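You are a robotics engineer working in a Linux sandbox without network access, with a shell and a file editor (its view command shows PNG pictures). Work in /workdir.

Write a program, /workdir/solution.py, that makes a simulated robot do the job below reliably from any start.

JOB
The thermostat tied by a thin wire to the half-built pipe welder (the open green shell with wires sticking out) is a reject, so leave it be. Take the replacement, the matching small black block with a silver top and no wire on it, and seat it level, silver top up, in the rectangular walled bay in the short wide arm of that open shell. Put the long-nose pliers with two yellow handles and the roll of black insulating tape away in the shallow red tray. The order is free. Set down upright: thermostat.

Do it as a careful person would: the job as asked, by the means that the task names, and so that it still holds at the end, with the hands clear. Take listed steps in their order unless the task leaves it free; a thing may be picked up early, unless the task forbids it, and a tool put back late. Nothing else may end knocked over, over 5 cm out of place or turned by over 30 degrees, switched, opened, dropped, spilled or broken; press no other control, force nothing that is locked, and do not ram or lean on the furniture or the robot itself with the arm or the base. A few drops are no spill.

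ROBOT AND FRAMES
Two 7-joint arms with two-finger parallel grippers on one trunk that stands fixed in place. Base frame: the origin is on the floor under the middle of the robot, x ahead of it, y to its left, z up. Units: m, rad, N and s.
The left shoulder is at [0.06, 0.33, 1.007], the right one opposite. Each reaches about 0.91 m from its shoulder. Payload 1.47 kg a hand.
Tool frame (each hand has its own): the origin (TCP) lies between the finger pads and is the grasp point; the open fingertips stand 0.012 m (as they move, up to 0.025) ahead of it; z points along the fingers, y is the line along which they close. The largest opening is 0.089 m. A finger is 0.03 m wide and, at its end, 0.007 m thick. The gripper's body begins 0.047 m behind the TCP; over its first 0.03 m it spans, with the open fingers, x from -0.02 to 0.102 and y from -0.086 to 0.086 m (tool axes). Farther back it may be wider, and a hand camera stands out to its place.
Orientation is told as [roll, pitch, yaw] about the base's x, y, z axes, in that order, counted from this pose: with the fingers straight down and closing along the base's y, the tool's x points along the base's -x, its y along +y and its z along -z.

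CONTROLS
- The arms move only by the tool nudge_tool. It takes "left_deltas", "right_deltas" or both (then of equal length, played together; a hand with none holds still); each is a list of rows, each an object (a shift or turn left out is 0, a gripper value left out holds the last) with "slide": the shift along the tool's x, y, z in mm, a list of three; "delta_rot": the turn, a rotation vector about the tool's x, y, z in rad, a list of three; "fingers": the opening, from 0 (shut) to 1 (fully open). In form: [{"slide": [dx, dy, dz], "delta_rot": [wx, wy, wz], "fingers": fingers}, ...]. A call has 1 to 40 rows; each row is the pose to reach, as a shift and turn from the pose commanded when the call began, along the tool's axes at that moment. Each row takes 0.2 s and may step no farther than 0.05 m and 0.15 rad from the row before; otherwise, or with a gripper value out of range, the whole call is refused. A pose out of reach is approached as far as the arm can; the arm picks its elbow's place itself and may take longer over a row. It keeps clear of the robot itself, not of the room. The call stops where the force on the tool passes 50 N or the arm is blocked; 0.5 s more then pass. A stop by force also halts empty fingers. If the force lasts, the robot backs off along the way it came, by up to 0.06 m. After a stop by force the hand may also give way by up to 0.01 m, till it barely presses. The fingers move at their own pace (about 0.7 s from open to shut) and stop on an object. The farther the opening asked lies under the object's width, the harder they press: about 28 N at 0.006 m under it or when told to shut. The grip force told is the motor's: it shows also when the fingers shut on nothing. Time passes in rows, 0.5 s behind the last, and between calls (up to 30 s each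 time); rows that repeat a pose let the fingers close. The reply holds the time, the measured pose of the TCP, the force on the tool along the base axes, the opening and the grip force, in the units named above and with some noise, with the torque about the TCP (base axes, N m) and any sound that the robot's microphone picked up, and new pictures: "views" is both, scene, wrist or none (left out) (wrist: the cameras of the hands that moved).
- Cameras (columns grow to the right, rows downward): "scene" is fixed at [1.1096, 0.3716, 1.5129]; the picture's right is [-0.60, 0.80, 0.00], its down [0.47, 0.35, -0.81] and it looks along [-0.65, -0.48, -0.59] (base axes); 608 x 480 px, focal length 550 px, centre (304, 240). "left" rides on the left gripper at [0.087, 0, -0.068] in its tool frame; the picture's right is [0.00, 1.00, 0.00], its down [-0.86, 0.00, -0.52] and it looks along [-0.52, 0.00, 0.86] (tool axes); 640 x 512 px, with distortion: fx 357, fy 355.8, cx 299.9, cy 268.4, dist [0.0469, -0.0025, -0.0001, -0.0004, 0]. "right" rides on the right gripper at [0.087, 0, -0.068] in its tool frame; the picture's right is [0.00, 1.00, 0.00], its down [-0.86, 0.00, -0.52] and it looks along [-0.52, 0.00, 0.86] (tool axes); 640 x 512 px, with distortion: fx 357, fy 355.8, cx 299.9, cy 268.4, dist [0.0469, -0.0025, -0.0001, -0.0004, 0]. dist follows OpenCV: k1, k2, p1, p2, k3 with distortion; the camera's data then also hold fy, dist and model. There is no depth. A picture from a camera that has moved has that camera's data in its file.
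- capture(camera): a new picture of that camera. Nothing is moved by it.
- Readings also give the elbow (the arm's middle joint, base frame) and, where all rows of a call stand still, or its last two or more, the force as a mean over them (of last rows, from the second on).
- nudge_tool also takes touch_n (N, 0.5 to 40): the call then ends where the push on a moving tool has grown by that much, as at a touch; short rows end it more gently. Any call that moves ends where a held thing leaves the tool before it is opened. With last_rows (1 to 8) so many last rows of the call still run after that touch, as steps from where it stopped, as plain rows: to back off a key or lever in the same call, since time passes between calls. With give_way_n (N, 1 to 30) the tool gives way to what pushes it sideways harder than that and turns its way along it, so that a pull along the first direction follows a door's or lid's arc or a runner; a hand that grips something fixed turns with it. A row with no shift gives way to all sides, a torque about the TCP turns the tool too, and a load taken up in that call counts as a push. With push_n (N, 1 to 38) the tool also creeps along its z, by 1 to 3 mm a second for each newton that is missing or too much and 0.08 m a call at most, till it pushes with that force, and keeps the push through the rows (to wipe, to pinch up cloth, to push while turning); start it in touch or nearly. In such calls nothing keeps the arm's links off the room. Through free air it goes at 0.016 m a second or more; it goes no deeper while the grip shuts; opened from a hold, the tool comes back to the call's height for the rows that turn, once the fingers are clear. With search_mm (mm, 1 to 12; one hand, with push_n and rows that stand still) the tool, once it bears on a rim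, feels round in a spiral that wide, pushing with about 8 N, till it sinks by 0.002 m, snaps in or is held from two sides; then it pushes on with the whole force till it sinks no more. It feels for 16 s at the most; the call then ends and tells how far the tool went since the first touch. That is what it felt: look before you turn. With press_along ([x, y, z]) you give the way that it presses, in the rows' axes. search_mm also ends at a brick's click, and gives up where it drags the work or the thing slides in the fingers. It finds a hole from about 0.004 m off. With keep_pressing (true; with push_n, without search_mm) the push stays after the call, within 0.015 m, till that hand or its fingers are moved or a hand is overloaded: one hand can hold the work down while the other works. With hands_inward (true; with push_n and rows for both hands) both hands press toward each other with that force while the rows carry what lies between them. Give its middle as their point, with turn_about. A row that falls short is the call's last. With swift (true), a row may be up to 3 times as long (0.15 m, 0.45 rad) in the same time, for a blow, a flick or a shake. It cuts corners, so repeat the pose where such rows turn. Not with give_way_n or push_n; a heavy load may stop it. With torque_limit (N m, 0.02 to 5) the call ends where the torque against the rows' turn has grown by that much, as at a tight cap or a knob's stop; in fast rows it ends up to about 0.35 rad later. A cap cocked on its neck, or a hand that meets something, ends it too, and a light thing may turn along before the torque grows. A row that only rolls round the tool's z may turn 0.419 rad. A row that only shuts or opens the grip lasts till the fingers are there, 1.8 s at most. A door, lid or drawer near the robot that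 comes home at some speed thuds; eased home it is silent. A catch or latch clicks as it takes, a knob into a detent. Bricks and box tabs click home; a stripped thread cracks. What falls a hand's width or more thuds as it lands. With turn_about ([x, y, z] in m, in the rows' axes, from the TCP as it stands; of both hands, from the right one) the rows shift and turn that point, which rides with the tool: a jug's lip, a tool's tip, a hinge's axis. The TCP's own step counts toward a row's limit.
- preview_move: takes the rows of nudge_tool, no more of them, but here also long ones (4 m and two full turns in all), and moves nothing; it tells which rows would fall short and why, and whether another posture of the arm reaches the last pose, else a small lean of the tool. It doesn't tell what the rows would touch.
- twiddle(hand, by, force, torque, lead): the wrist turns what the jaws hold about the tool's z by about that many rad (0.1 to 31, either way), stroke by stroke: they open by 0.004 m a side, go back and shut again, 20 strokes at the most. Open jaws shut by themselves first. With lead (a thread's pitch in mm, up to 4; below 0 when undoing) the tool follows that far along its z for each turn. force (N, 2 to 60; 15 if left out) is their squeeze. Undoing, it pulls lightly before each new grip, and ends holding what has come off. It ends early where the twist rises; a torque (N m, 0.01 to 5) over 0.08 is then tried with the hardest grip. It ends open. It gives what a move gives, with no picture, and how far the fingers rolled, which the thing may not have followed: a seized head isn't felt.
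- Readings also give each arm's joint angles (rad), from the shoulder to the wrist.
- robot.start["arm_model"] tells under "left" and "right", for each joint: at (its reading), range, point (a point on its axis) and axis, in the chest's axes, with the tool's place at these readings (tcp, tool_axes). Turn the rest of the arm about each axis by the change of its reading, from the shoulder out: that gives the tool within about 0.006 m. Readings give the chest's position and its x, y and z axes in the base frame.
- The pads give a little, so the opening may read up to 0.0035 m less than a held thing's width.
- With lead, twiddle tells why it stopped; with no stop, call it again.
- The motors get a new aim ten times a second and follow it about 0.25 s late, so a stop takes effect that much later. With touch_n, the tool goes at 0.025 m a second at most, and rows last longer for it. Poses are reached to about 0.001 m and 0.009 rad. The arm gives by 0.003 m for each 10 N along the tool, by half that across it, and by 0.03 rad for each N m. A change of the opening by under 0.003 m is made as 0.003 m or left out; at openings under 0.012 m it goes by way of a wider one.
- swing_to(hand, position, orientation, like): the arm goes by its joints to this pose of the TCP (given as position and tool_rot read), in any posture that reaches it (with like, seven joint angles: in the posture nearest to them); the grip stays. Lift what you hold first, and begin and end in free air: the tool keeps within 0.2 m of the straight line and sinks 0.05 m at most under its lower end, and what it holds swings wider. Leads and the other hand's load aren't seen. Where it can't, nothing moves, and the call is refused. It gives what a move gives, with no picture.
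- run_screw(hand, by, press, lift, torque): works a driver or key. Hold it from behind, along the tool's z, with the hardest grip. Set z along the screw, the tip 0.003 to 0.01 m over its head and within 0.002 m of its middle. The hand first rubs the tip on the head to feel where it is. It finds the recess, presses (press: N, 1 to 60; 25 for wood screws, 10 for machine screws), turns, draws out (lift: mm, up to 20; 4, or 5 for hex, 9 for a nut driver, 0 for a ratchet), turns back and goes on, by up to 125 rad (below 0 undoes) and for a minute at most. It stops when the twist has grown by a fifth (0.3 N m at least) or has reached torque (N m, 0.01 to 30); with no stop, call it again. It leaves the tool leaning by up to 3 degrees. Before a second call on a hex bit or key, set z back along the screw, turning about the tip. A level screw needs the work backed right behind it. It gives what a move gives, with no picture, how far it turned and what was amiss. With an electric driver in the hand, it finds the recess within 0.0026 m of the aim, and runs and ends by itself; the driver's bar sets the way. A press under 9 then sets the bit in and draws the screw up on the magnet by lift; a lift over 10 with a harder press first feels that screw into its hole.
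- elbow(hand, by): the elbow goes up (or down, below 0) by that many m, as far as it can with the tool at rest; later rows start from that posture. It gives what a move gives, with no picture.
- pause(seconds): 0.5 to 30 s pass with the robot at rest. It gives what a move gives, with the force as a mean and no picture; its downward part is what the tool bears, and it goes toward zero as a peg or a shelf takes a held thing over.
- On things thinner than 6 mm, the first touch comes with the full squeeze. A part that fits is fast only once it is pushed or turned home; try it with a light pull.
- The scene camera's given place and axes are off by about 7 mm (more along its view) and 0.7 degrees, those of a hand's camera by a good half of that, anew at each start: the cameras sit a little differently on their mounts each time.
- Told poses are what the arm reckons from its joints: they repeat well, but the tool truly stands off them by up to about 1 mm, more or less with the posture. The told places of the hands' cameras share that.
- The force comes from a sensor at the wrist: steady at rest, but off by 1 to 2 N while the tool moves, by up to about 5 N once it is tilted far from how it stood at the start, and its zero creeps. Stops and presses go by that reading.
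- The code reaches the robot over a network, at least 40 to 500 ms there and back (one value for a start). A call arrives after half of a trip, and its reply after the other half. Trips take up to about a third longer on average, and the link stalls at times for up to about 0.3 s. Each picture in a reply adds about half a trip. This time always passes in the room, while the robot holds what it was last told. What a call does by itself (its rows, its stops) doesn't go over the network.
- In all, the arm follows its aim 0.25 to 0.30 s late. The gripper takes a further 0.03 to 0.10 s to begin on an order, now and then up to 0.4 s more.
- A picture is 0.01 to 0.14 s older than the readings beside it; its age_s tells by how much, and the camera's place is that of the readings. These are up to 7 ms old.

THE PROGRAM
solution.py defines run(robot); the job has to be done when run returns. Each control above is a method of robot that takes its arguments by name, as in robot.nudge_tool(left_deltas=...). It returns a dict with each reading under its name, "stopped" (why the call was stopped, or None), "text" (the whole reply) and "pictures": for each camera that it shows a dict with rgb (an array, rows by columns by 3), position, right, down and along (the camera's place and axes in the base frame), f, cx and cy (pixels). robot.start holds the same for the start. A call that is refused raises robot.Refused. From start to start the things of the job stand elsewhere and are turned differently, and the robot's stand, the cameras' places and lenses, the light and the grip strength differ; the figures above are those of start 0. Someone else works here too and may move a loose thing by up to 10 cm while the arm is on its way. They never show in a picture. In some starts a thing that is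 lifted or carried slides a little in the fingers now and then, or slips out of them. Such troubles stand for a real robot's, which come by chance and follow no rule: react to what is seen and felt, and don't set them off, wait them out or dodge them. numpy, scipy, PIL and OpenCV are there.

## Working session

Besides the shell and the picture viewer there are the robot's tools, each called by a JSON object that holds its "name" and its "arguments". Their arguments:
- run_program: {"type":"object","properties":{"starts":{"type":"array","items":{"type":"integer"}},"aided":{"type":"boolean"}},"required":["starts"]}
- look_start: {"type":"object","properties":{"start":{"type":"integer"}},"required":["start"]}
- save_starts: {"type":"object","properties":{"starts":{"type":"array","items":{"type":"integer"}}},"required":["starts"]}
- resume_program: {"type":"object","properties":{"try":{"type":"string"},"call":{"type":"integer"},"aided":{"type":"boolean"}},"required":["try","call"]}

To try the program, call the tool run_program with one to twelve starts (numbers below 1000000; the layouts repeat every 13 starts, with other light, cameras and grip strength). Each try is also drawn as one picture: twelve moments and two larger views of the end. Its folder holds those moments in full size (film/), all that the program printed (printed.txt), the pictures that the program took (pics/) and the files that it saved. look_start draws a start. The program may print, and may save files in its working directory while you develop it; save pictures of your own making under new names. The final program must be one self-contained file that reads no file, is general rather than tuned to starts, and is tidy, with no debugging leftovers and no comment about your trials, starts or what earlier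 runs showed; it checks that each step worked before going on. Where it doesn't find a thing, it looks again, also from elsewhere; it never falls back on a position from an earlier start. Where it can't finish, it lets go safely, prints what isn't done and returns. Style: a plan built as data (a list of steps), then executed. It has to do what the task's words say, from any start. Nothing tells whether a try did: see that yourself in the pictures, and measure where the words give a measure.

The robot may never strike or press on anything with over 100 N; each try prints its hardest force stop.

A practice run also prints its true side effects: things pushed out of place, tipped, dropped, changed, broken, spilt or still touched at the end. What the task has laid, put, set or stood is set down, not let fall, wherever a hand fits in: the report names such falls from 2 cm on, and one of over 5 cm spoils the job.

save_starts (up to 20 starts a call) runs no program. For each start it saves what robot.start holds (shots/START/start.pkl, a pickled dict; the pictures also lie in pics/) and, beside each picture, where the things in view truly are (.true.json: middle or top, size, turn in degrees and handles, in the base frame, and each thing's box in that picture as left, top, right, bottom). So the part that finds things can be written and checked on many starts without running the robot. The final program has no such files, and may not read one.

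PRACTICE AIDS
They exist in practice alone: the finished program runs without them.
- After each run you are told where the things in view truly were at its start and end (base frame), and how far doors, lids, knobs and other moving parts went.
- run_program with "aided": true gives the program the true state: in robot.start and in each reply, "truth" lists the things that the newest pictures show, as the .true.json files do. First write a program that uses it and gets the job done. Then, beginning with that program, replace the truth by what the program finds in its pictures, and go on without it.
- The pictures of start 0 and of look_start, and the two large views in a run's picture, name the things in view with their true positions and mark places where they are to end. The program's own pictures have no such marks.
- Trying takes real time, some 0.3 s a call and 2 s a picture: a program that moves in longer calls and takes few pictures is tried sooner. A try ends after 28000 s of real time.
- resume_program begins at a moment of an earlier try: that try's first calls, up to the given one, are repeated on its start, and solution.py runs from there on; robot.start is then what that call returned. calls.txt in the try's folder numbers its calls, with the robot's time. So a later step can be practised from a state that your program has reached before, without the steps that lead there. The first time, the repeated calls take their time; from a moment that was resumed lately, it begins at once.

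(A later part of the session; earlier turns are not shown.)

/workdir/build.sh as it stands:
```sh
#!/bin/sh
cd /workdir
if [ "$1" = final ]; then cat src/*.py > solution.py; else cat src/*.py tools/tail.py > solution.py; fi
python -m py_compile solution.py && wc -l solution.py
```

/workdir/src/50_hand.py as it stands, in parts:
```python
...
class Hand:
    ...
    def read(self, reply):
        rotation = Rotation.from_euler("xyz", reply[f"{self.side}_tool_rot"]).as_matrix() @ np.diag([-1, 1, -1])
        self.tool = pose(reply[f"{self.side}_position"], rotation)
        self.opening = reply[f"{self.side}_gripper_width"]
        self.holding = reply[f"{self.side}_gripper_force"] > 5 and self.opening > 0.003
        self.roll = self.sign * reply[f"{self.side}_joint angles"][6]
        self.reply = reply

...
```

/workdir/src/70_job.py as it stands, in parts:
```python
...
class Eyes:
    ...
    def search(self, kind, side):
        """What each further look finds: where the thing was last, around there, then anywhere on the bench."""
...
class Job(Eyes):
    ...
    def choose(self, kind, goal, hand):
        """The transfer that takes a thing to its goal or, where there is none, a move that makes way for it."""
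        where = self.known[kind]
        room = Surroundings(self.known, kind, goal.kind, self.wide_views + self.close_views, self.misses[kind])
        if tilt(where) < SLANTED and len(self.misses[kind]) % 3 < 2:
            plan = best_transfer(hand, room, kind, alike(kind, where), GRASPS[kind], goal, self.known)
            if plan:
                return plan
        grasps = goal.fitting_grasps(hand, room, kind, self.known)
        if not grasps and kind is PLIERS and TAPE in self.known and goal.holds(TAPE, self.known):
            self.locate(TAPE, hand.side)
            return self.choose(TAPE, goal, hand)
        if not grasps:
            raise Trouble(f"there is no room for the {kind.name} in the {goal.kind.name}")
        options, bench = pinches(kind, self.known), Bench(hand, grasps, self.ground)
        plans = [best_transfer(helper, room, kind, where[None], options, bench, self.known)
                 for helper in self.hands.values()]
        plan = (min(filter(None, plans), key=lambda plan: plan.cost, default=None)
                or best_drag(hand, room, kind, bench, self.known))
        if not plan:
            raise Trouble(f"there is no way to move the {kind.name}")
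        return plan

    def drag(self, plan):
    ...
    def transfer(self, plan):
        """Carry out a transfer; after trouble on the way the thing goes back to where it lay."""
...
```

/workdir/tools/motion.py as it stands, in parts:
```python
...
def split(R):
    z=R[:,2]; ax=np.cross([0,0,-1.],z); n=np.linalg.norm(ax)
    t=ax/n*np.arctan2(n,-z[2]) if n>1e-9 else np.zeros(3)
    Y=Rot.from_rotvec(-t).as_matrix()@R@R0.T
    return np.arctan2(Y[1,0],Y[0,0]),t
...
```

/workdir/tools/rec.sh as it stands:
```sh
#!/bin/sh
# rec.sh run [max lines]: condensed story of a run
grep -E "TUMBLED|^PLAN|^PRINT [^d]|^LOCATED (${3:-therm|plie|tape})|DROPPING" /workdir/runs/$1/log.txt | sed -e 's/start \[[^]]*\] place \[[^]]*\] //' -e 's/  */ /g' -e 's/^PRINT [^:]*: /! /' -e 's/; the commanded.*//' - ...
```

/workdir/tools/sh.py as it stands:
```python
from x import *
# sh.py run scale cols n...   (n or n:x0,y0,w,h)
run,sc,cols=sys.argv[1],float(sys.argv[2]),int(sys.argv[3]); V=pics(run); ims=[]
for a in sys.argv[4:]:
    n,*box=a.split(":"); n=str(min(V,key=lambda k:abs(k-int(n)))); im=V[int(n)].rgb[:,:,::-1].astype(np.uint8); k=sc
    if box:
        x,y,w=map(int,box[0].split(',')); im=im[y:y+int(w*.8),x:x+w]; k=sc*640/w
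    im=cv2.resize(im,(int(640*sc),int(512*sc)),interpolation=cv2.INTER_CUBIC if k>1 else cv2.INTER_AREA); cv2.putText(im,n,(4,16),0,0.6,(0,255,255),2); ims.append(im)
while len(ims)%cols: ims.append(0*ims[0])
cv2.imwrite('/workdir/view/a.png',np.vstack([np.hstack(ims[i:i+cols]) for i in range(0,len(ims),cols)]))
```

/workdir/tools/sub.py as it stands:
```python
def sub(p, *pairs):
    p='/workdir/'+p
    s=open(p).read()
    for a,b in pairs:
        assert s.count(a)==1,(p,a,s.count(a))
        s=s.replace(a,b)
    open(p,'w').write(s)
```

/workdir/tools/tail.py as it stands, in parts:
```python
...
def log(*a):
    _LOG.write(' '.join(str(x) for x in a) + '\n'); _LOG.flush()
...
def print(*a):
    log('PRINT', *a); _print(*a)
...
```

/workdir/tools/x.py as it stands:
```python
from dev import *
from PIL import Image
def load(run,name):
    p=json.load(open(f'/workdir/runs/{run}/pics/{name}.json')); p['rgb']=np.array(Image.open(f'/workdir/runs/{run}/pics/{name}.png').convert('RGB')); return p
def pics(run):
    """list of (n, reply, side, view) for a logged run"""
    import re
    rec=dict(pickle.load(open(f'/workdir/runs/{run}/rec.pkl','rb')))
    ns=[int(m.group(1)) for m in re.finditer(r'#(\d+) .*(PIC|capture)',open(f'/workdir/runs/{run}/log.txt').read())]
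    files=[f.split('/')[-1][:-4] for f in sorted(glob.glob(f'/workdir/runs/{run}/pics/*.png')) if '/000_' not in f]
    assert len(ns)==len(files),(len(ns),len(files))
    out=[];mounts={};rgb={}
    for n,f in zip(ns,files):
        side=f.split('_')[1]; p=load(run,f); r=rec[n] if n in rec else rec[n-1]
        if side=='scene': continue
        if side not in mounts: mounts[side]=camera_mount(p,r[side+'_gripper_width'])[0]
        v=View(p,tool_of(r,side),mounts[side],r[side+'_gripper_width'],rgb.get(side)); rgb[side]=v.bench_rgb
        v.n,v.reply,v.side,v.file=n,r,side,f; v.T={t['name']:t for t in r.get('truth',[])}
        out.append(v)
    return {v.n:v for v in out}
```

```bash
cd /workdir; for s in 9 1 0 5 10 8; do echo "== $s"; tools/rec.sh 025_start$s 24; done
```

```text
== 9
L thermostat [581.3 -29.9 800.6 0. 15.2] TRUE [0.58, -0.03, 0.815] yaw -165.0 tilt 0 [0.8, 0.83]
PLAN thermostat left Bay cost 2.9 pads [ 0. 0. 26.] open 16 lean 0>0 tilt 0>0 gaps pick 21.8 place 3.0 body 2.2 1.6s
DROPPING thermostat 
! dropped
 TUMBLED thermostat match 0.37 at [576.5 226.2 812. 94.4 106.6] 5.7s TRUE [0.559, 0.222, 0.821] yaw 105.0 tilt 51 [0.802, 0.84]
 TUMBLED thermostat match 0.66 at [530. 348.3 835.7 141.5 132.5] 1.9s TRUE [0.559, 0.222, 0.821] yaw 105.0 tilt 51 [0.802, 0.84]
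 TUMBLED thermostat match 0.38 at [616.9 424.8 800.8 6.6 118.3] 5.4s TRUE [0.559, 0.222, 0.821] yaw 105.0 tilt 51 [0.802, 0.84]
! the thermostat is nowhere to be seen
 TUMBLED thermostat match 0.39 at [578. 224.6 816.6 72.5 107.7] 5.2s TRUE [0.559, 0.222, 0.821] yaw 105.0 tilt 51 [0.802, 0.84]
 TUMBLED thermostat match 0.68 at [530.8 344.6 841.9 139.3 131.1] 1.8s TRUE [0.559, 0.222, 0.821] yaw 105.0 tilt 51 [0.802, 0.84]
 TUMBLED thermostat match 0.36 at [616.3 424.3 800.9 7.3 -59.8] 5.9s TRUE [0.559, 0.222, 0.821] yaw 105.0 tilt 51 [0.802, 0.84]
! the thermostat is nowhere to be seen
 TUMBLED thermostat match 0.40 at [578.9 224.8 815.3 76.9 -72.6] 5.6s TRUE [0.559, 0.222, 0.821] yaw 105.0 tilt 51 [0.802, 0.84]
 TUMBLED thermostat match 0.68 at [531. 345.8 836. 133.1 133.7] 2.0s TRUE [0.559, 0.222, 0.821] yaw 105.0 tilt 51 [0.802, 0.84]
 TUMBLED thermostat match 0.39 at [617.1 424.4 800.6 6.3 118.5] 4.9s TRUE [0.559, 0.222, 0.821] yaw 105.0 tilt 51 [0.802, 0.84]
! the thermostat is nowhere to be seen
 TUMBLED thermostat match 0.39 at [578.5 224.9 815.9 75.1 -72.3] 6.8s TRUE [0.559, 0.222, 0.821] yaw 105.0 tilt 51 [0.802, 0.84]
 TUMBLED thermostat match 0.67 at [530. 348.6 834.8 142.2 133.2] 2.2s TRUE [0.559, 0.222, 0.821] yaw 105.0 tilt 51 [0.802, 0.84]
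 TUMBLED thermostat match 0.37 at [616.9 424.7 800.8 6. 118.9] 6.0s TRUE [0.559, 0.222, 0.821] yaw 105.0 tilt 51 [0.802, 0.84]
! the thermostat is nowhere to be seen
! seat the spare thermostat in the shell's bay
== 1
L thermostat [585.1 -15.1 800.2 0. 55.4] TRUE [0.586, -0.013, 0.815] yaw 55.0 tilt 0 [0.8, 0.83]
PLAN thermostat left Bay cost 3.4 pads [ 0. 0. 26.] open 16 lean -0>0 tilt 0>0 gaps pick 30.3 place 2.8 body 2.0 1.7s
DROPPING thermostat 
! dropped
L thermostat [569.8 175.6 800.6 0.1 140.7] TRUE [0.57, 0.176, 0.815] yaw -39.0 tilt 0 [0.8, 0.83]
PLAN thermostat left Bay cost 3.9 pads [ 0. 0. 26.] open 16 lean -0>0 tilt 0>0 gaps pick 4.2 place 2.8 body 2.0 1.9s
DROPPING thermostat 
! dropped
 TUMBLED thermostat match 0.71 at [576. 186.7 818.1 106.8 94.8] 4.7s TRUE [0.577, 0.172, 0.814] yaw 94.0 tilt 101 [0.795, 0.832]
L thermostat [576. 186.7 818.1 106.8 94.8] TRUE [0.577, 0.172, 0.814] yaw 94.0 tilt 101 [0.795, 0.832]
PLAN thermostat left Bench cost 21.8 pads [ 0. 0. 13.1] open 28 lean 52>-26 tilt 107>29 gaps pick 6.2 place 21.2 body 37.3 2.0s
L thermostat [572. 124.6 800.8 0.1 117. ] TRUE [0.571, 0.126, 0.815] yaw 117.0 tilt 0 [0.8, 0.83]
PLAN thermostat left Bay cost 3.2 pads [ 0. 0. 26.] open 16 lean -0>0 tilt 0>0 gaps pick 28.4 place 2.8 body 2.0 3.0s
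! the thermostat is no longer where it was
L thermostat [617. 60.6 803.3 1.5 117. ] TRUE [0.616, 0.062, 0.815] yaw 117.0 tilt 0 [0.8, 0.83]
PLAN thermostat left Bay cost 3.2 pads [ 0. 0. 26.] open 16 lean -1>0 tilt 1>0 gaps pick 13.3 place 2.8 body 2.0 2.1s
L thermostat [581.8 228.6 803.5 0. 104.4] TRUE [0.581, 0.23, 0.817] yaw 105.0 tilt 0 [0.802, 0.833]
L thermostat [581.8 228.6 803.4 0. 104.6] TRUE [0.581, 0.23, 0.817] yaw 105.0 tilt 0 [0.802, 0.833]
== 0
L thermostat [548. -9.9 800.6 0. 157.7] TRUE [0.547, -0.009, 0.815] yaw 158.0 tilt 0 [0.8, 0.83]
PLAN thermostat left Bay cost 3.2 pads [ 0. 0. 26.] open 16 lean -0>0 tilt 0>0 gaps pick 38.1 place 2.8 body 2.0 1.6s
! the thermostat is no longer where it was
L thermostat [529.9 50.1 800.7 0. 157.9] TRUE [0.529, 0.051, 0.815] yaw 158.0 tilt 0 [0.8, 0.83]
PLAN thermostat left Bay cost 3.2 pads [ 0. 0. 26.] open 16 lean -0>-0 tilt 0>0 gaps pick 28.6 place 2.8 body 2.0 2.1s
! the left arm stopped in row 6 (left hand): the held thing left the tool
L thermostat [529.8 49.9 800.5 0. 158.3] TRUE [0.529, 0.051, 0.815] yaw 159.0 tilt 0 [0.8, 0.83]
PLAN thermostat left Bay cost 3.2 pads [ 0. 0. 26.] open 16 lean -0>-0 tilt 0>0 gaps pick 28.6 place 2.8 body 2.0 1.9s
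DROPPING thermostat 
! dropped
L thermostat [519. 132.8 800.5 0. 110. ] TRUE [0.518, 0.134, 0.815] yaw 110.0 tilt 0 [0.8, 0.83]
PLAN thermostat left Bay cost 6.8 pads [ 0. 0. 26.] open 16 lean -0>-0 tilt 0>0 gaps pick 2.0 place 2.8 body 2.0 1.7s
DROPPING thermostat 
! dropped
L thermostat [517.2 124.5 800.7 0. 119.3] TRUE [0.517, 0.126, 0.815] yaw 119.0 tilt 0 [0.8, 0.83]
PLAN thermostat left Bay cost 3.2 pads [ 0. 0. 26.] open 16 lean -0>-0 tilt 0>0 gaps pick 7.4 place 2.8 body 2.0 2.2s
DROPPING thermostat 
! dropped
 TUMBLED thermostat match 0.68 at [559.1 125.4 812.6 91.6 105.4] 6.0s TRUE [0.544, 0.121, 0.812] yaw -76.0 tilt 88 [0.8, 0.824]
L thermostat [559.1 125.4 812.6 91.6 105.4] TRUE [0.544, 0.121, 0.812] yaw -76.0 tilt 88 [0.8, 0.824]
PLAN thermostat left Bench cost 16.5 pads [ 0. 0. 12.1] open 36 lean 52>-26 tilt 92>14 gaps pick 5.2 place 13.4 body 35.0 3.2s
L thermostat [523.7 77.9 800.6 0. 109.7] TRUE [0.524, 0.077, 0.815] yaw -70.0 tilt 0 [0.8, 0.83]
L thermostat [523.2 77.9 800.6 0. 109.9] TRUE [0.524, 0.077, 0.815] yaw -70.0 tilt 0 [0.8, 0.83]
PLAN thermostat left Bay cost 3.2 pads [ 0. 0. 26.] open 16 lean -0>-0 tilt 0>0 gaps pick 26.6 place 2.8 body 2.0 2.2s
== 5
L thermostat [545.8 -7.6 800.4 0. 128.9] TRUE [0.547, -0.008, 0.815] yaw -51.0 tilt 0 [0.8, 0.83]
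PLAN thermostat left Bay cost 3.2 pads [ 0. 0. 26.] open 16 lean -0>0 tilt 0>0 gaps pick 35.8 place 2.8 body 2.0 1.7s
DROPPING thermostat 
! dropped
L thermostat [520. 185.4 800.1 0.1 105.8] TRUE [0.52, 0.185, 0.815] yaw -74.0 tilt 0 [0.8, 0.83]
PLAN thermostat left Bench cost 7.7 pads [ 0. 0. 17.1] open 35 lean 17>17 tilt 0>0 gaps pick 4.0 place 17.2 body 32.6 2.6s
L thermostat [521.7 147.8 800.3 0. 105.5] TRUE [0.522, 0.147, 0.815] yaw -74.0 tilt 0 [0.8, 0.83]
PLAN thermostat left Bay cost 2.9 pads [ 0. 0. 26.] open 16 lean -0>-0 tilt 0>0 gaps pick 22.3 place 3.0 body 2.0 1.7s
DROPPING thermostat 
! dropped
 TUMBLED thermostat match 0.82 at [529.2 196.4 813.6 98.4 43.1] 5.5s TRUE [0.54, 0.184, 0.812] yaw -138.0 tilt 88 [0.8, 0.824]
L thermostat [529.2 196.4 813.6 98.4 43.1] TRUE [0.54, 0.184, 0.812] yaw -138.0 tilt 88 [0.8, 0.824]
PLAN DRAG thermostat [535.8 189.9 849.2 180. -67.5] [ -9.2 -82.5 0. ]
 TUMBLED thermostat match 0.82 at [518. 118.2 811.8 94.4 42.2] 6.4s TRUE [0.528, 0.106, 0.812] yaw -137.0 tilt 88 [0.8, 0.824]
L thermostat [518. 118.2 811.8 94.4 42.2] TRUE [0.528, 0.106, 0.812] yaw -137.0 tilt 88 [0.8, 0.824]
PLAN thermostat left Bench cost 15.2 pads [ 0. 0. 10.5] open 43 lean -26>52 tilt 94>17 gaps pick 11.6 place 21.6 body 34.0 2.2s
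L thermostat [532.1 90.1 800.5 0. 40.6] TRUE [0.531, 0.09, 0.815] yaw -140.0 tilt 0 [0.8, 0.83]
PLAN thermostat left Bay cost 3.3 pads [ 0. 0. 26.] open 16 lean -0>-0 tilt 0>0 gaps pick 29.6 place 2.8 body 2.0 2.1s
L thermostat [532.4 228.9 803. 0.1 106.5] TRUE [0.532, 0.231, 0.817] yaw 107.0 tilt 0 [0.802, 0.833]
L thermostat [532.5 228.8 803. 0. 106.5] TRUE [0.532, 0.231, 0.817] yaw 107.0 tilt 0 [0.802, 0.833]
== 10
L thermostat [655.6 2.9 800.7 0. 152.4] TRUE [0.657, 0.002, 0.815] yaw -28.0 tilt 0 [0.8, 0.83]
PLAN thermostat left Bay cost 4.2 pads [ 0. 0. 26.] open 16 lean -0>0 tilt 0>0 gaps pick 32.1 place 2.8 body 2.0 1.9s
DROPPING thermostat 
! dropped
 TUMBLED thermostat match 0.75 at [650.5 195.6 818.2 116.2 111.2] 6.2s TRUE [0.632, 0.19, 0.812] yaw 113.0 tilt 88 [0.8, 0.824]
L thermostat [650.5 195.6 818.2 116.2 111.2] TRUE [0.632, 0.19, 0.812] yaw 113.0 tilt 88 [0.8, 0.824]
PLAN DRAG thermostat [642.9 192.5 853.8 180. -22.5] [-22.4 -66.6 0. ]
 TUMBLED thermostat match 0.76 at [625.2 129.1 811.4 90. 113.4] 5.0s TRUE [0.611, 0.124, 0.812] yaw 112.0 tilt 88 [0.8, 0.824]
L thermostat [625.2 129.1 811.4 90. 113.4] TRUE [0.611, 0.124, 0.812] yaw 112.0 tilt 88 [0.8, 0.824]
PLAN thermostat left Bench cost 12.8 pads [ 0. 0. 11.4] open 43 lean 52>-26 tilt 90>13 gaps pick 38.4 place 28.6 body 34.0 2.2s
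L thermostat [625.8 130.2 800.7 0.1 116.3] TRUE [0.626, 0.129, 0.815] yaw -64.0 tilt 0 [0.8, 0.83]
PLAN thermostat left Bay cost 3.3 pads [ 0. 0. 26.] open 16 lean -0>0 tilt 0>0 gaps pick 22.3 place 2.8 body 2.0 2.4s
! the thermostat is no longer where it was
L thermostat [651.7 100.2 800.7 0.1 116.4] TRUE [0.652, 0.099, 0.815] yaw -63.0 tilt 0 [0.8, 0.83]
PLAN thermostat left Bay cost 3.2 pads [ 0. 0. 26.] open 16 lean -0>0 tilt 0>0 gaps pick 8.4 place 2.8 body 2.0 2.6s
L thermostat [631.4 227.3 802.8 0. 104.8] TRUE [0.632, 0.227, 0.817] yaw -75.0 tilt 0 [0.802, 0.833]
L thermostat [631.6 227.1 802.8 0.1 104.3] TRUE [0.632, 0.227, 0.817] yaw -75.0 tilt 0 [0.802, 0.833]
== 8
L thermostat [578.7 -62.9 800.3 0. 166.5] TRUE [0.578, -0.063, 0.815] yaw 166.0 tilt 0 [0.8, 0.83]
PLAN thermostat left Bay cost 3.2 pads [ 0. 0. 26.] open 16 lean -0>0 tilt 0>0 gaps pick 33.6 place 2.8 body 2.0 1.6s
DROPPING thermostat 
! dropped
L thermostat [566.5 131.2 800.3 0.1 106.6] TRUE [0.567, 0.132, 0.815] yaw 107.0 tilt 0 [0.8, 0.83]
PLAN thermostat left Bay cost 4.5 pads [ 0. 0. 26.] open 16 lean -0>-0 tilt 0>0 gaps pick 3.6 place 2.8 body 2.0 2.1s
DROPPING thermostat 
! dropped
L thermostat [566.2 129.5 800.5 0.1 120.9] TRUE [0.566, 0.13, 0.815] yaw 121.0 tilt 0 [0.8, 0.83]
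PLAN thermostat left Bay cost 6.4 pads [ 0. 0. 26.] open 16 lean -0>0 tilt 0>0 gaps pick 2.2 place 2.8 body 2.0 1.6s
DROPPING thermostat 
! dropped
L thermostat [573.9 175. 806.6 25.1 13. ] TRUE [0.579, 0.176, 0.822] yaw -168.0 tilt 21 [0.802, 0.842]
PLAN thermostat left Bay cost 8.8 pads [ 0. 0. 26.] open 16 lean -25>-0 tilt 25>0 gaps pick 1.0 place 2.8 body 2.0 2.5s
! the left arm stopped in row 6 (left hand): the held thing left the tool
 TUMBLED thermostat match 0.52 at [616.1 152.5 827.9 106.3 101. ] 4.9s TRUE [0.604, 0.145, 0.826] yaw 100.0 tilt 108 [0.802, 0.849]
L thermostat [616.1 152.5 827.9 106.3 101. ] TRUE [0.604, 0.145, 0.826] yaw 100.0 tilt 108 [0.802, 0.849]
! there is no way to move the thermostat
 TUMBLED thermostat match 0.51 at [615.7 152.6 827.6 108. -79.2] 8.8s TRUE [0.604, 0.145, 0.826] yaw 100.0 tilt 108 [0.802, 0.849]
L thermostat [615.7 152.6 827.6 108. -79.2] TRUE [0.604, 0.145, 0.826] yaw 100.0 tilt 108 [0.802, 0.849]
! there is no way to move the thermostat
 TUMBLED thermostat match 0.43 at [615.7 152.3 829.3 107.5 99.6] 7.6s TRUE [0.604, 0.145, 0.826] yaw 100.0 tilt 108 [0.802, 0.849]
L thermostat [615.7 152.3 829.3 107.5 99.6] TRUE [0.604, 0.145, 0.826] yaw 100.0 tilt 108 [0.802, 0.849]
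! there is no way to move the thermostat
```

```bash
cd /workdir; awk '/DROPPING/{c++} c>=3' runs/025_start8/log.txt | sed -e 's/ q \[[^]]*\] el [0-9.]*//' -e 's/nudge //' -e 's/  */ /g' | cut -c1-190 | head -50
```

```text
DROPPING thermostat share over obstacles 0.9 at 0.92
 #30 86.8 l n=6 [0.5648, 0.17, 0.8833] w 0.016 0.0 F [-0.3, -0.3, 0.0] 
PRINT seat the spare thermostat in the shell's bay: dropped; looking again
 #31 89.2 l n=9 [0.5237, 0.1962, 0.9254] w 0.0361 0.1 F [-0.3, -0.7, 0.9] PIC 
 spot shell r=0.03 2.2s 0.88*0.90 [582. 178.9 799.7 0. 16.7] 0.82*0.47 [577.2 195.2 799.4 0. 16.4]
 spot thermostat r=0.025 0.1s
LOCATED shell [582. 178.9 799.7 0. 16.7] TRUE [0.582, 0.179, 0.802] yaw -73.0 tilt None None
 #32 92.7 l n=2 [0.5064, 0.1886, 0.9058] w 0.0361 0.0 F [-0.4, -0.5, 0.8] PIC 
 spot thermostat r=0.03 0.1s 0.97*0.73 [581.2 176.6 801.7 0.1 12.2]
 #33 94.2 l n=3 [0.4883, 0.1317, 0.9059] w 0.0361 0.1 F [-0.2, -0.5, 0.7] PIC 
 aslant thermostat support 0.91 at [573.9 175. 806.6 25.1 13. ] 1.9s TRUE [0.579, 0.176, 0.822] yaw -168.0 tilt 21 [0.802, 0.842]
LOCATED thermostat [573.9 175. 806.6 25.1 13. ] TRUE [0.579, 0.176, 0.822] yaw -168.0 tilt 21 [0.802, 0.842]
PLAN thermostat left Bay cost 8.8 pads [ 0. 0. 26.] open 16 lean -25>-0 tilt 25>0 start [573.9 175. 806.6 25.1 13. ] place [582. 178.9 801.7 0. -73.3] gaps pick 1.0 place 2.8 body 2.0 2.5s
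 #34 100.9 l n=8 [0.6033, 0.1819, 0.9004] w 0.016 0.1 F [0.0, 0.2, -0.5] PIC 
 refit thermostat support 0.65 moved [ -1.8 -0.5 0.6 -0.8 -0.6 -14.7] TRUE [0.579, 0.176, 0.822] yaw -168.0 tilt 21 [0.802, 0.842]
 #35 102.1 l n=2 [0.5909, 0.1788, 0.8792] w 0.016 0.1 F [-0.1, 0.2, -0.1] 
 #36 104.2 l n=7 [0.5912, 0.1787, 0.8489] w 0.016 0.3 F [0.6, -0.5, 0.5] touch 
 #37 105.6 l n=1 [0.5914, 0.1786, 0.849] w 0.0059 26.6 F [0.4, 0.7, -0.4] 
 #38 107.7 l n=6 [0.5918, 0.1782, 0.8865] w 0.0 15.9 F [0.0, 0.5, -0.3] PIC stopped in row 6 (left hand): the held thing left the tool; the commanded pose is now the measured one
PRINT seat the spare thermostat in the shell's bay: the left arm stopped in row 6 (left hand): the held thing left the tool; the commanded pose is now the measured one; looking again
 #39 110.2 l n=8 [0.5236, 0.1964, 0.9253] w 0.0361 0.1 F [-0.5, -0.5, 0.6] PIC 
 spot shell r=0.03 2.5s 0.82*0.93 [578.1 158.9 799.7 0. 24.6] 0.71*0.52 [574.5 166.8 799.3 0. 24.6]
 spot thermostat r=0.025 0.4s
LOCATED shell [578.1 158.9 799.7 0. 24.6] TRUE [0.578, 0.159, 0.802] yaw -65.0 tilt None None
 #40 114.2 l n=2 [0.5142, 0.1916, 0.9055] w 0.0361 0.1 F [-0.3, -0.2, 0.6] PIC 
 spot thermostat r=0.03 0.4s 0.72*0.40 [589.8 168.3 801.6 0. -1.1] 0.60*0.37 [ 579.5 201.1 800.2 0. -169.6]
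 #41 116.0 l n=3 [0.4966, 0.1336, 0.9056] w 0.0361 0.1 F [-0.3, -0.5, 0.6] PIC 
 aslant thermostat support 0.39 at [596.1 171.1 832.9 27.3 -8.9] 2.0s TRUE [0.604, 0.145, 0.826] yaw 100.0 tilt 108 [0.802, 0.849]
 spot thermostat r=0.13 0.9s 0.78*0.44 [594.4 226.8 800.1 0. 21.5] 0.67*0.48 [493.3 281.9 799.9 0.1 122. ] 0.82*0.37 [570.6 217.5 800. 0. 23.3]
 #42 120.3 l n=4 [0.5111, 0.2313, 0.9062] w 0.0361 0.1 F [-0.4, -0.5, 0.7] PIC 
 spot thermostat r=0.03 0.5s 0.77*0.52 [571.5 206.3 800.1 0. 118.2] 0.71*0.49 [598.5 218.9 799.9 0. -73.5] 0.62*0.34 [547. 234.4 800. 0. 30. ]
 #43 122.2 l n=3 [0.4978, 0.1722, 0.9055] w 0.0361 0.1 F [-0.3, 0.0, 0.4] PIC 
 aslant thermostat support 0.56 at [572.1 206.3 822.1 13.2 114.8] 2.1s TRUE [0.604, 0.145, 0.826] yaw 100.0 tilt 108 [0.802, 0.849]
 #44 126.0 l n=5 [0.5131, 0.1921, 1.0494] w 0.0361 0.1 F [-0.7, -0.4, 1.0] PIC 
 spot thermostat r=0.2 1.1s 0.93*0.98 [685.1 217.5 799.9 0.1 172.4] 0.85*0.65 [570.9 211.5 800.1 0. -63.3] 0.81*0.61 [624.1 369.3 799.9 0.1 26.9]
 #45 129.2 l n=6 [0.6249, 0.2287, 0.9052] w 0.0361 0.1 F [-0.3, -0.8, 0.6] PIC heard: thud
 spot thermostat r=0.03 0.2s 0.99*0.91 [685.5 218. 800.3 0.1 -8.9]
 wire 0.41
 #46 131.3 l n=5 [0.5629, 0.3652, 0.9064] w 0.0361 0.2 F [-0.3, -0.5, 0.6] PIC 
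 spot thermostat r=0.03 0.3s 0.86*0.53 [618.4 372.7 800.1 0. 117.4]
 #47 133.0 l n=3 [0.5676, 0.3045, 0.9063] w 0.0361 0.1 F [-0.2, -0.4, 1.0] PIC 
 aslant thermostat support 0.51 at [620.4 371.3 802.2 8.7 117.2] 1.9s TRUE [0.604, 0.145, 0.826] yaw 100.0 tilt 108 [0.802, 0.849]
 #48 137.0 l n=7 [0.4806, 0.2041, 0.8912] w 0.0361 0.1 F [-0.6, -1.0, 1.4] PIC 
 #49 138.9 l n=5 [0.519, 0.1926, 0.9258] w 0.0361 0.1 F [-0.3, -0.6, 0.7] PIC 
 #50 140.2 l n=3 [0.5022, 0.1346, 0.9255] w 0.0361 0.0 F [0.1, -0.3, 0.7] PIC 
 TUMBLED thermostat match 0.52 at [616.1 152.5 827.9 106.3 101. ] 4.9s TRUE [0.604, 0.145, 0.826] yaw 100.0 tilt 108 [0.802, 0.849]
LOCATED thermostat [616.1 152.5 827.9 106.3 101. ] TRUE [0.604, 0.145, 0.826] yaw 100.0 tilt 108 [0.802, 0.849]
TROUBLE in choose there is no way to move the thermostat
PRINT seat the spare thermostat in the shell's bay: there is no way to move the thermostat
 #51 149.2 l n=3 [0.5201, 0.1785, 0.9254] w 0.0361 0.0 F [-0.5, -0.1, 0.9] PIC 
```

View /workdir/runs/025_start8/film.png

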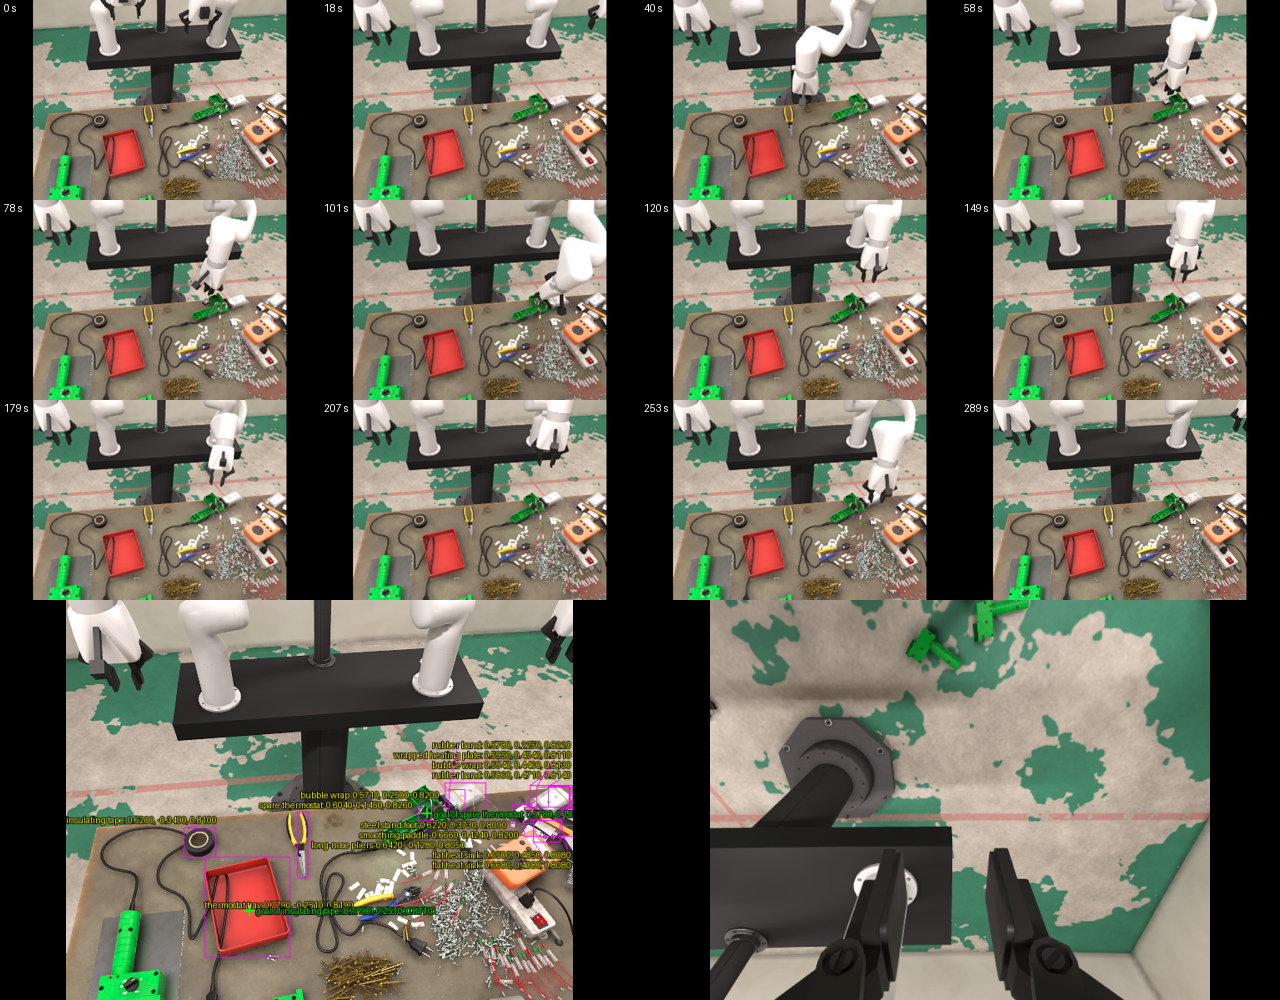

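```bash
cd /workdir; ls runs/025_start8/film/; python - <<'EOF'
import cv2,glob,numpy as np
f=sorted(glob.glob('/workdir/runs/025_start8/film/*.png'))
ims=[cv2.resize(cv2.imread(f[i])[130:400,340:608],None,fx=2,fy=2,interpolation=cv2.INTER_CUBIC) for i in (4,5,6)]
cv2.imwrite('/workdir/view/b.png',np.hstack(ims))
EOF
cd tools; python sh.py 025_start8 0.628 4 32 34 38 39;  python -c "
import cv2,numpy as np
a,b=cv2.imread('../view/a.png'),cv2.imread('../view/b.png'); w=min(a.shape[1],b.shape[1])
cv2.imwrite('../view/a.png',np.vstack([b[:,:w],a[:,:w]]))"
```

```text
00_0s.png
01_18s.png
02_40s.png
03_58s.png
04_78s.png
05_101s.png
06_120s.png
07_149s.png
08_179s.png
09_207s.png
10_253s.png
11_289s.png
```

View /workdir/view/a.png

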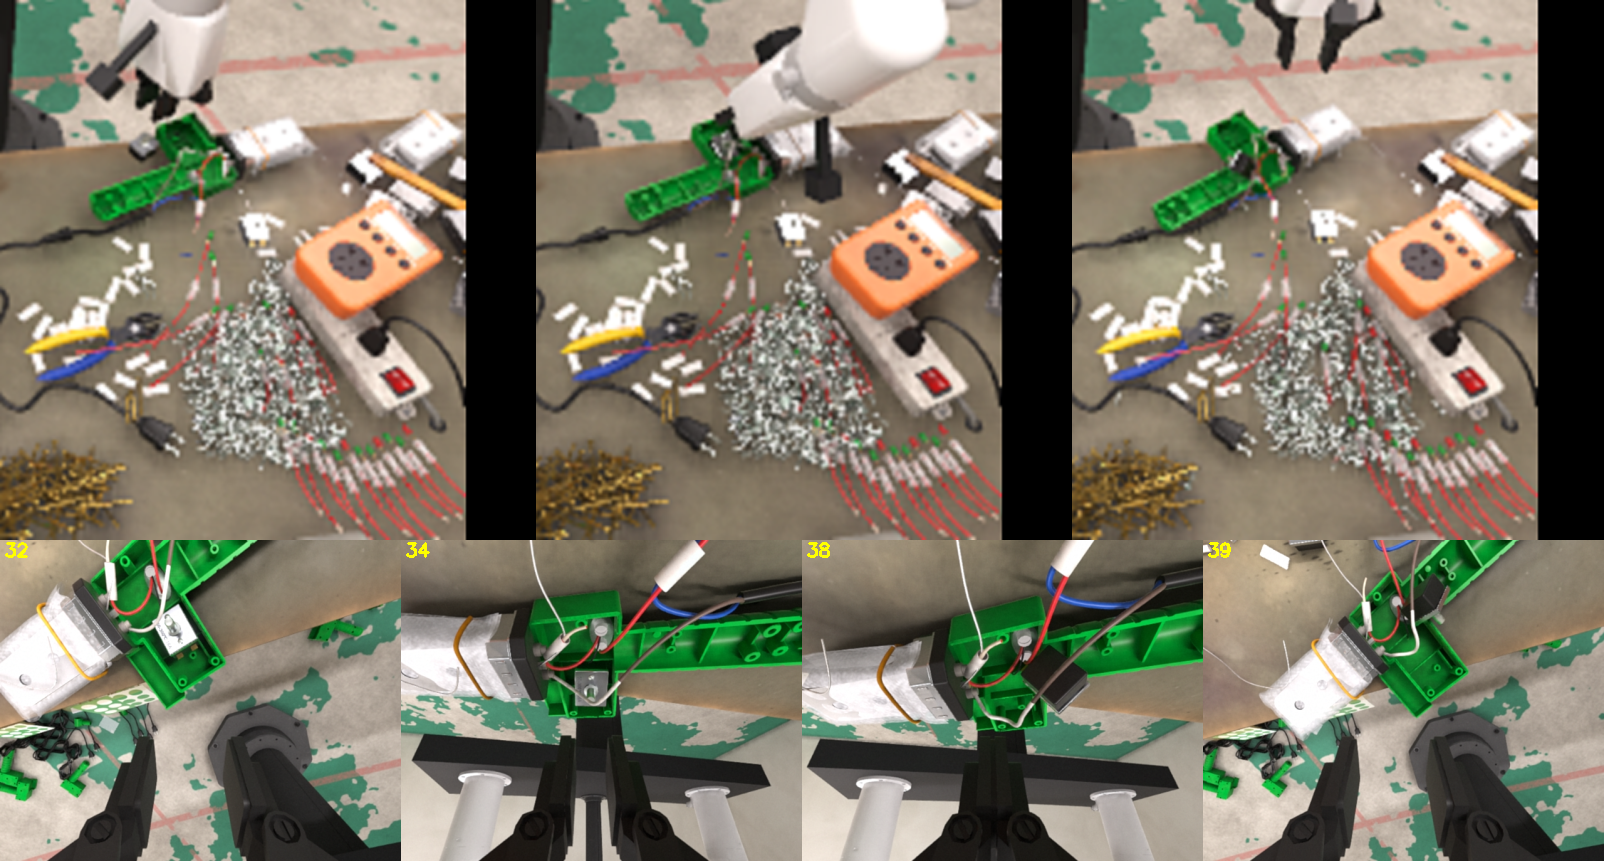

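```bash
cd /workdir; python - <<'EOF'
import glob,re,os
for d in sorted(glob.glob('runs/0*')):
    if not os.path.exists(d+'/log.txt') or d[5:8] in('022',): continue
    L=open(d+'/log.txt').read().split('\n'); kind=None; tg=None; zg=None; pg=None
    for i,l in enumerate(L):
        if l.startswith('PLAN'): kind=l.split()[1]
        m=re.match(r'  #(\d+) ([\d.]+) nudge (\w) n=(\d+) \[(.*?)\] w ([\d.]+) ([\d.]+)',l)
        if not m: continue
        p=[float(x) for x in m[5].split(',')]
        if m[4]=='1' and float(m[7])>10: tg,pg=float(m[2]),p; k=0
        elif tg: k+=1
        if 'left the tool' in l:
            r=re.search(r'row (\d+)',l)[1]
            print(d[5:],kind,'call+',k,'row',r,'/',m[4],f'dt {float(m[2])-tg:.1f} dz {1e3*(p[2]-pg[2]):.0f} dxy {1e3*((p[0]-pg[0])**2+(p[1]-pg[1])**2)**.5:.0f}')
EOF
```

```text
008_start3 pliers call+ 0 row 1 / 1 dt 0.0 dz 0 dxy 0
008_start3 pliers call+ 1 row 3 / 7 dt 1.1 dz 16 dxy 0
008_start3 pliers call+ 0 row 1 / 1 dt 0.0 dz 0 dxy 0
008_start3 pliers call+ 0 row 1 / 1 dt 0.0 dz 0 dxy 0
008_start3 pliers call+ 0 row 1 / 1 dt 0.0 dz 0 dxy 0
008_start3 pliers call+ 0 row 1 / 1 dt 0.0 dz 0 dxy 0
008_start3 pliers call+ 0 row 1 / 1 dt 0.0 dz 0 dxy 0
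008_start3 pliers call+ 0 row 1 / 1 dt 0.0 dz 0 dxy 0
008_start3 pliers call+ 0 row 1 / 1 dt 0.0 dz 0 dxy 0
008_start3 pliers call+ 0 row 1 / 1 dt 0.0 dz 0 dxy 0
008_start3 pliers call+ 0 row 1 / 1 dt 0.0 dz 0 dxy 0
008_start3 pliers call+ 13 row 1 / 1 dt 41.8 dz 0 dxy 13
008_start3 pliers call+ 0 row 1 / 1 dt 0.0 dz 0 dxy 0
008_start3 pliers call+ 0 row 1 / 1 dt 0.0 dz 0 dxy 0
011_start24 None call+ 1 row 5 / 7 dt 1.4 dz 29 dxy 1
011_start24 None call+ 3 row 7 / 7 dt 7.4 dz 38 dxy 1
011_start30 None call+ 3 row 5 / 7 dt 6.7 dz 40 dxy 21
011_start30 None call+ 2 row 5 / 7 dt 4.4 dz 39 dxy 80
012_start24 thermostat call+ 2 row 5 / 5 dt 3.5 dz 20 dxy 50
012_start24 tape call+ 1 row 7 / 8 dt 1.9 dz 43 dxy 0
012_start24 pliers call+ 0 row 1 / 1 dt 0.0 dz 0 dxy 0
012_start27 pliers call+ 1 row 5 / 8 dt 1.6 dz 29 dxy 1
012_start28 pliers call+ 1 row 9 / 9 dt 3.0 dz -33 dxy 1
012_start30 pliers call+ 1 row 7 / 7 dt 1.9 dz 40 dxy 0
015_start27 tape call+ 1 row 6 / 7 dt 1.9 dz 43 dxy 1
021_start24 pliers call+ 2 row 3 / 8 dt 3.6 dz 41 dxy 42
021_start27 pliers call+ 2 row 13 / 13 dt 5.8 dz 47 dxy 220
021_start30 thermostat call+ 2 row 6 / 14 dt 3.9 dz 38 dxy 110
023_start1 pliers call+ 1 row 4 / 7 dt 1.2 dz 20 dxy 0
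023_start1 pliers call+ 2 row 7 / 8 dt 4.1 dz 48 dxy 106
025_start0 thermostat call+ 1 row 6 / 6 dt 1.9 dz 38 dxy 1
025_start8 thermostat call+ 1 row 6 / 6 dt 2.1 dz 37 dxy 1
```

```bash
cd /workdir; cat > /tmp/e.py <<'EOF'
import sys; sys.path.insert(0,'tools')
from sub import sub
sub('src/70_job.py',
('''            try:
                if plan:
                    self.moves += 1
                    self.drag(plan) if isinstance(plan, Drag) else self.transfer(plan)
            except''','''            self.moves += plan is not None
            try:
                if isinstance(plan, Transfer):
                    self.transfer(plan)
                elif isinstance(plan, Drag):
                    self.drag(plan)
            except'''))
EOF
python /tmp/e.py; ./build.sh; cp -r src src_v4
```

```text
1693 solution.py
```

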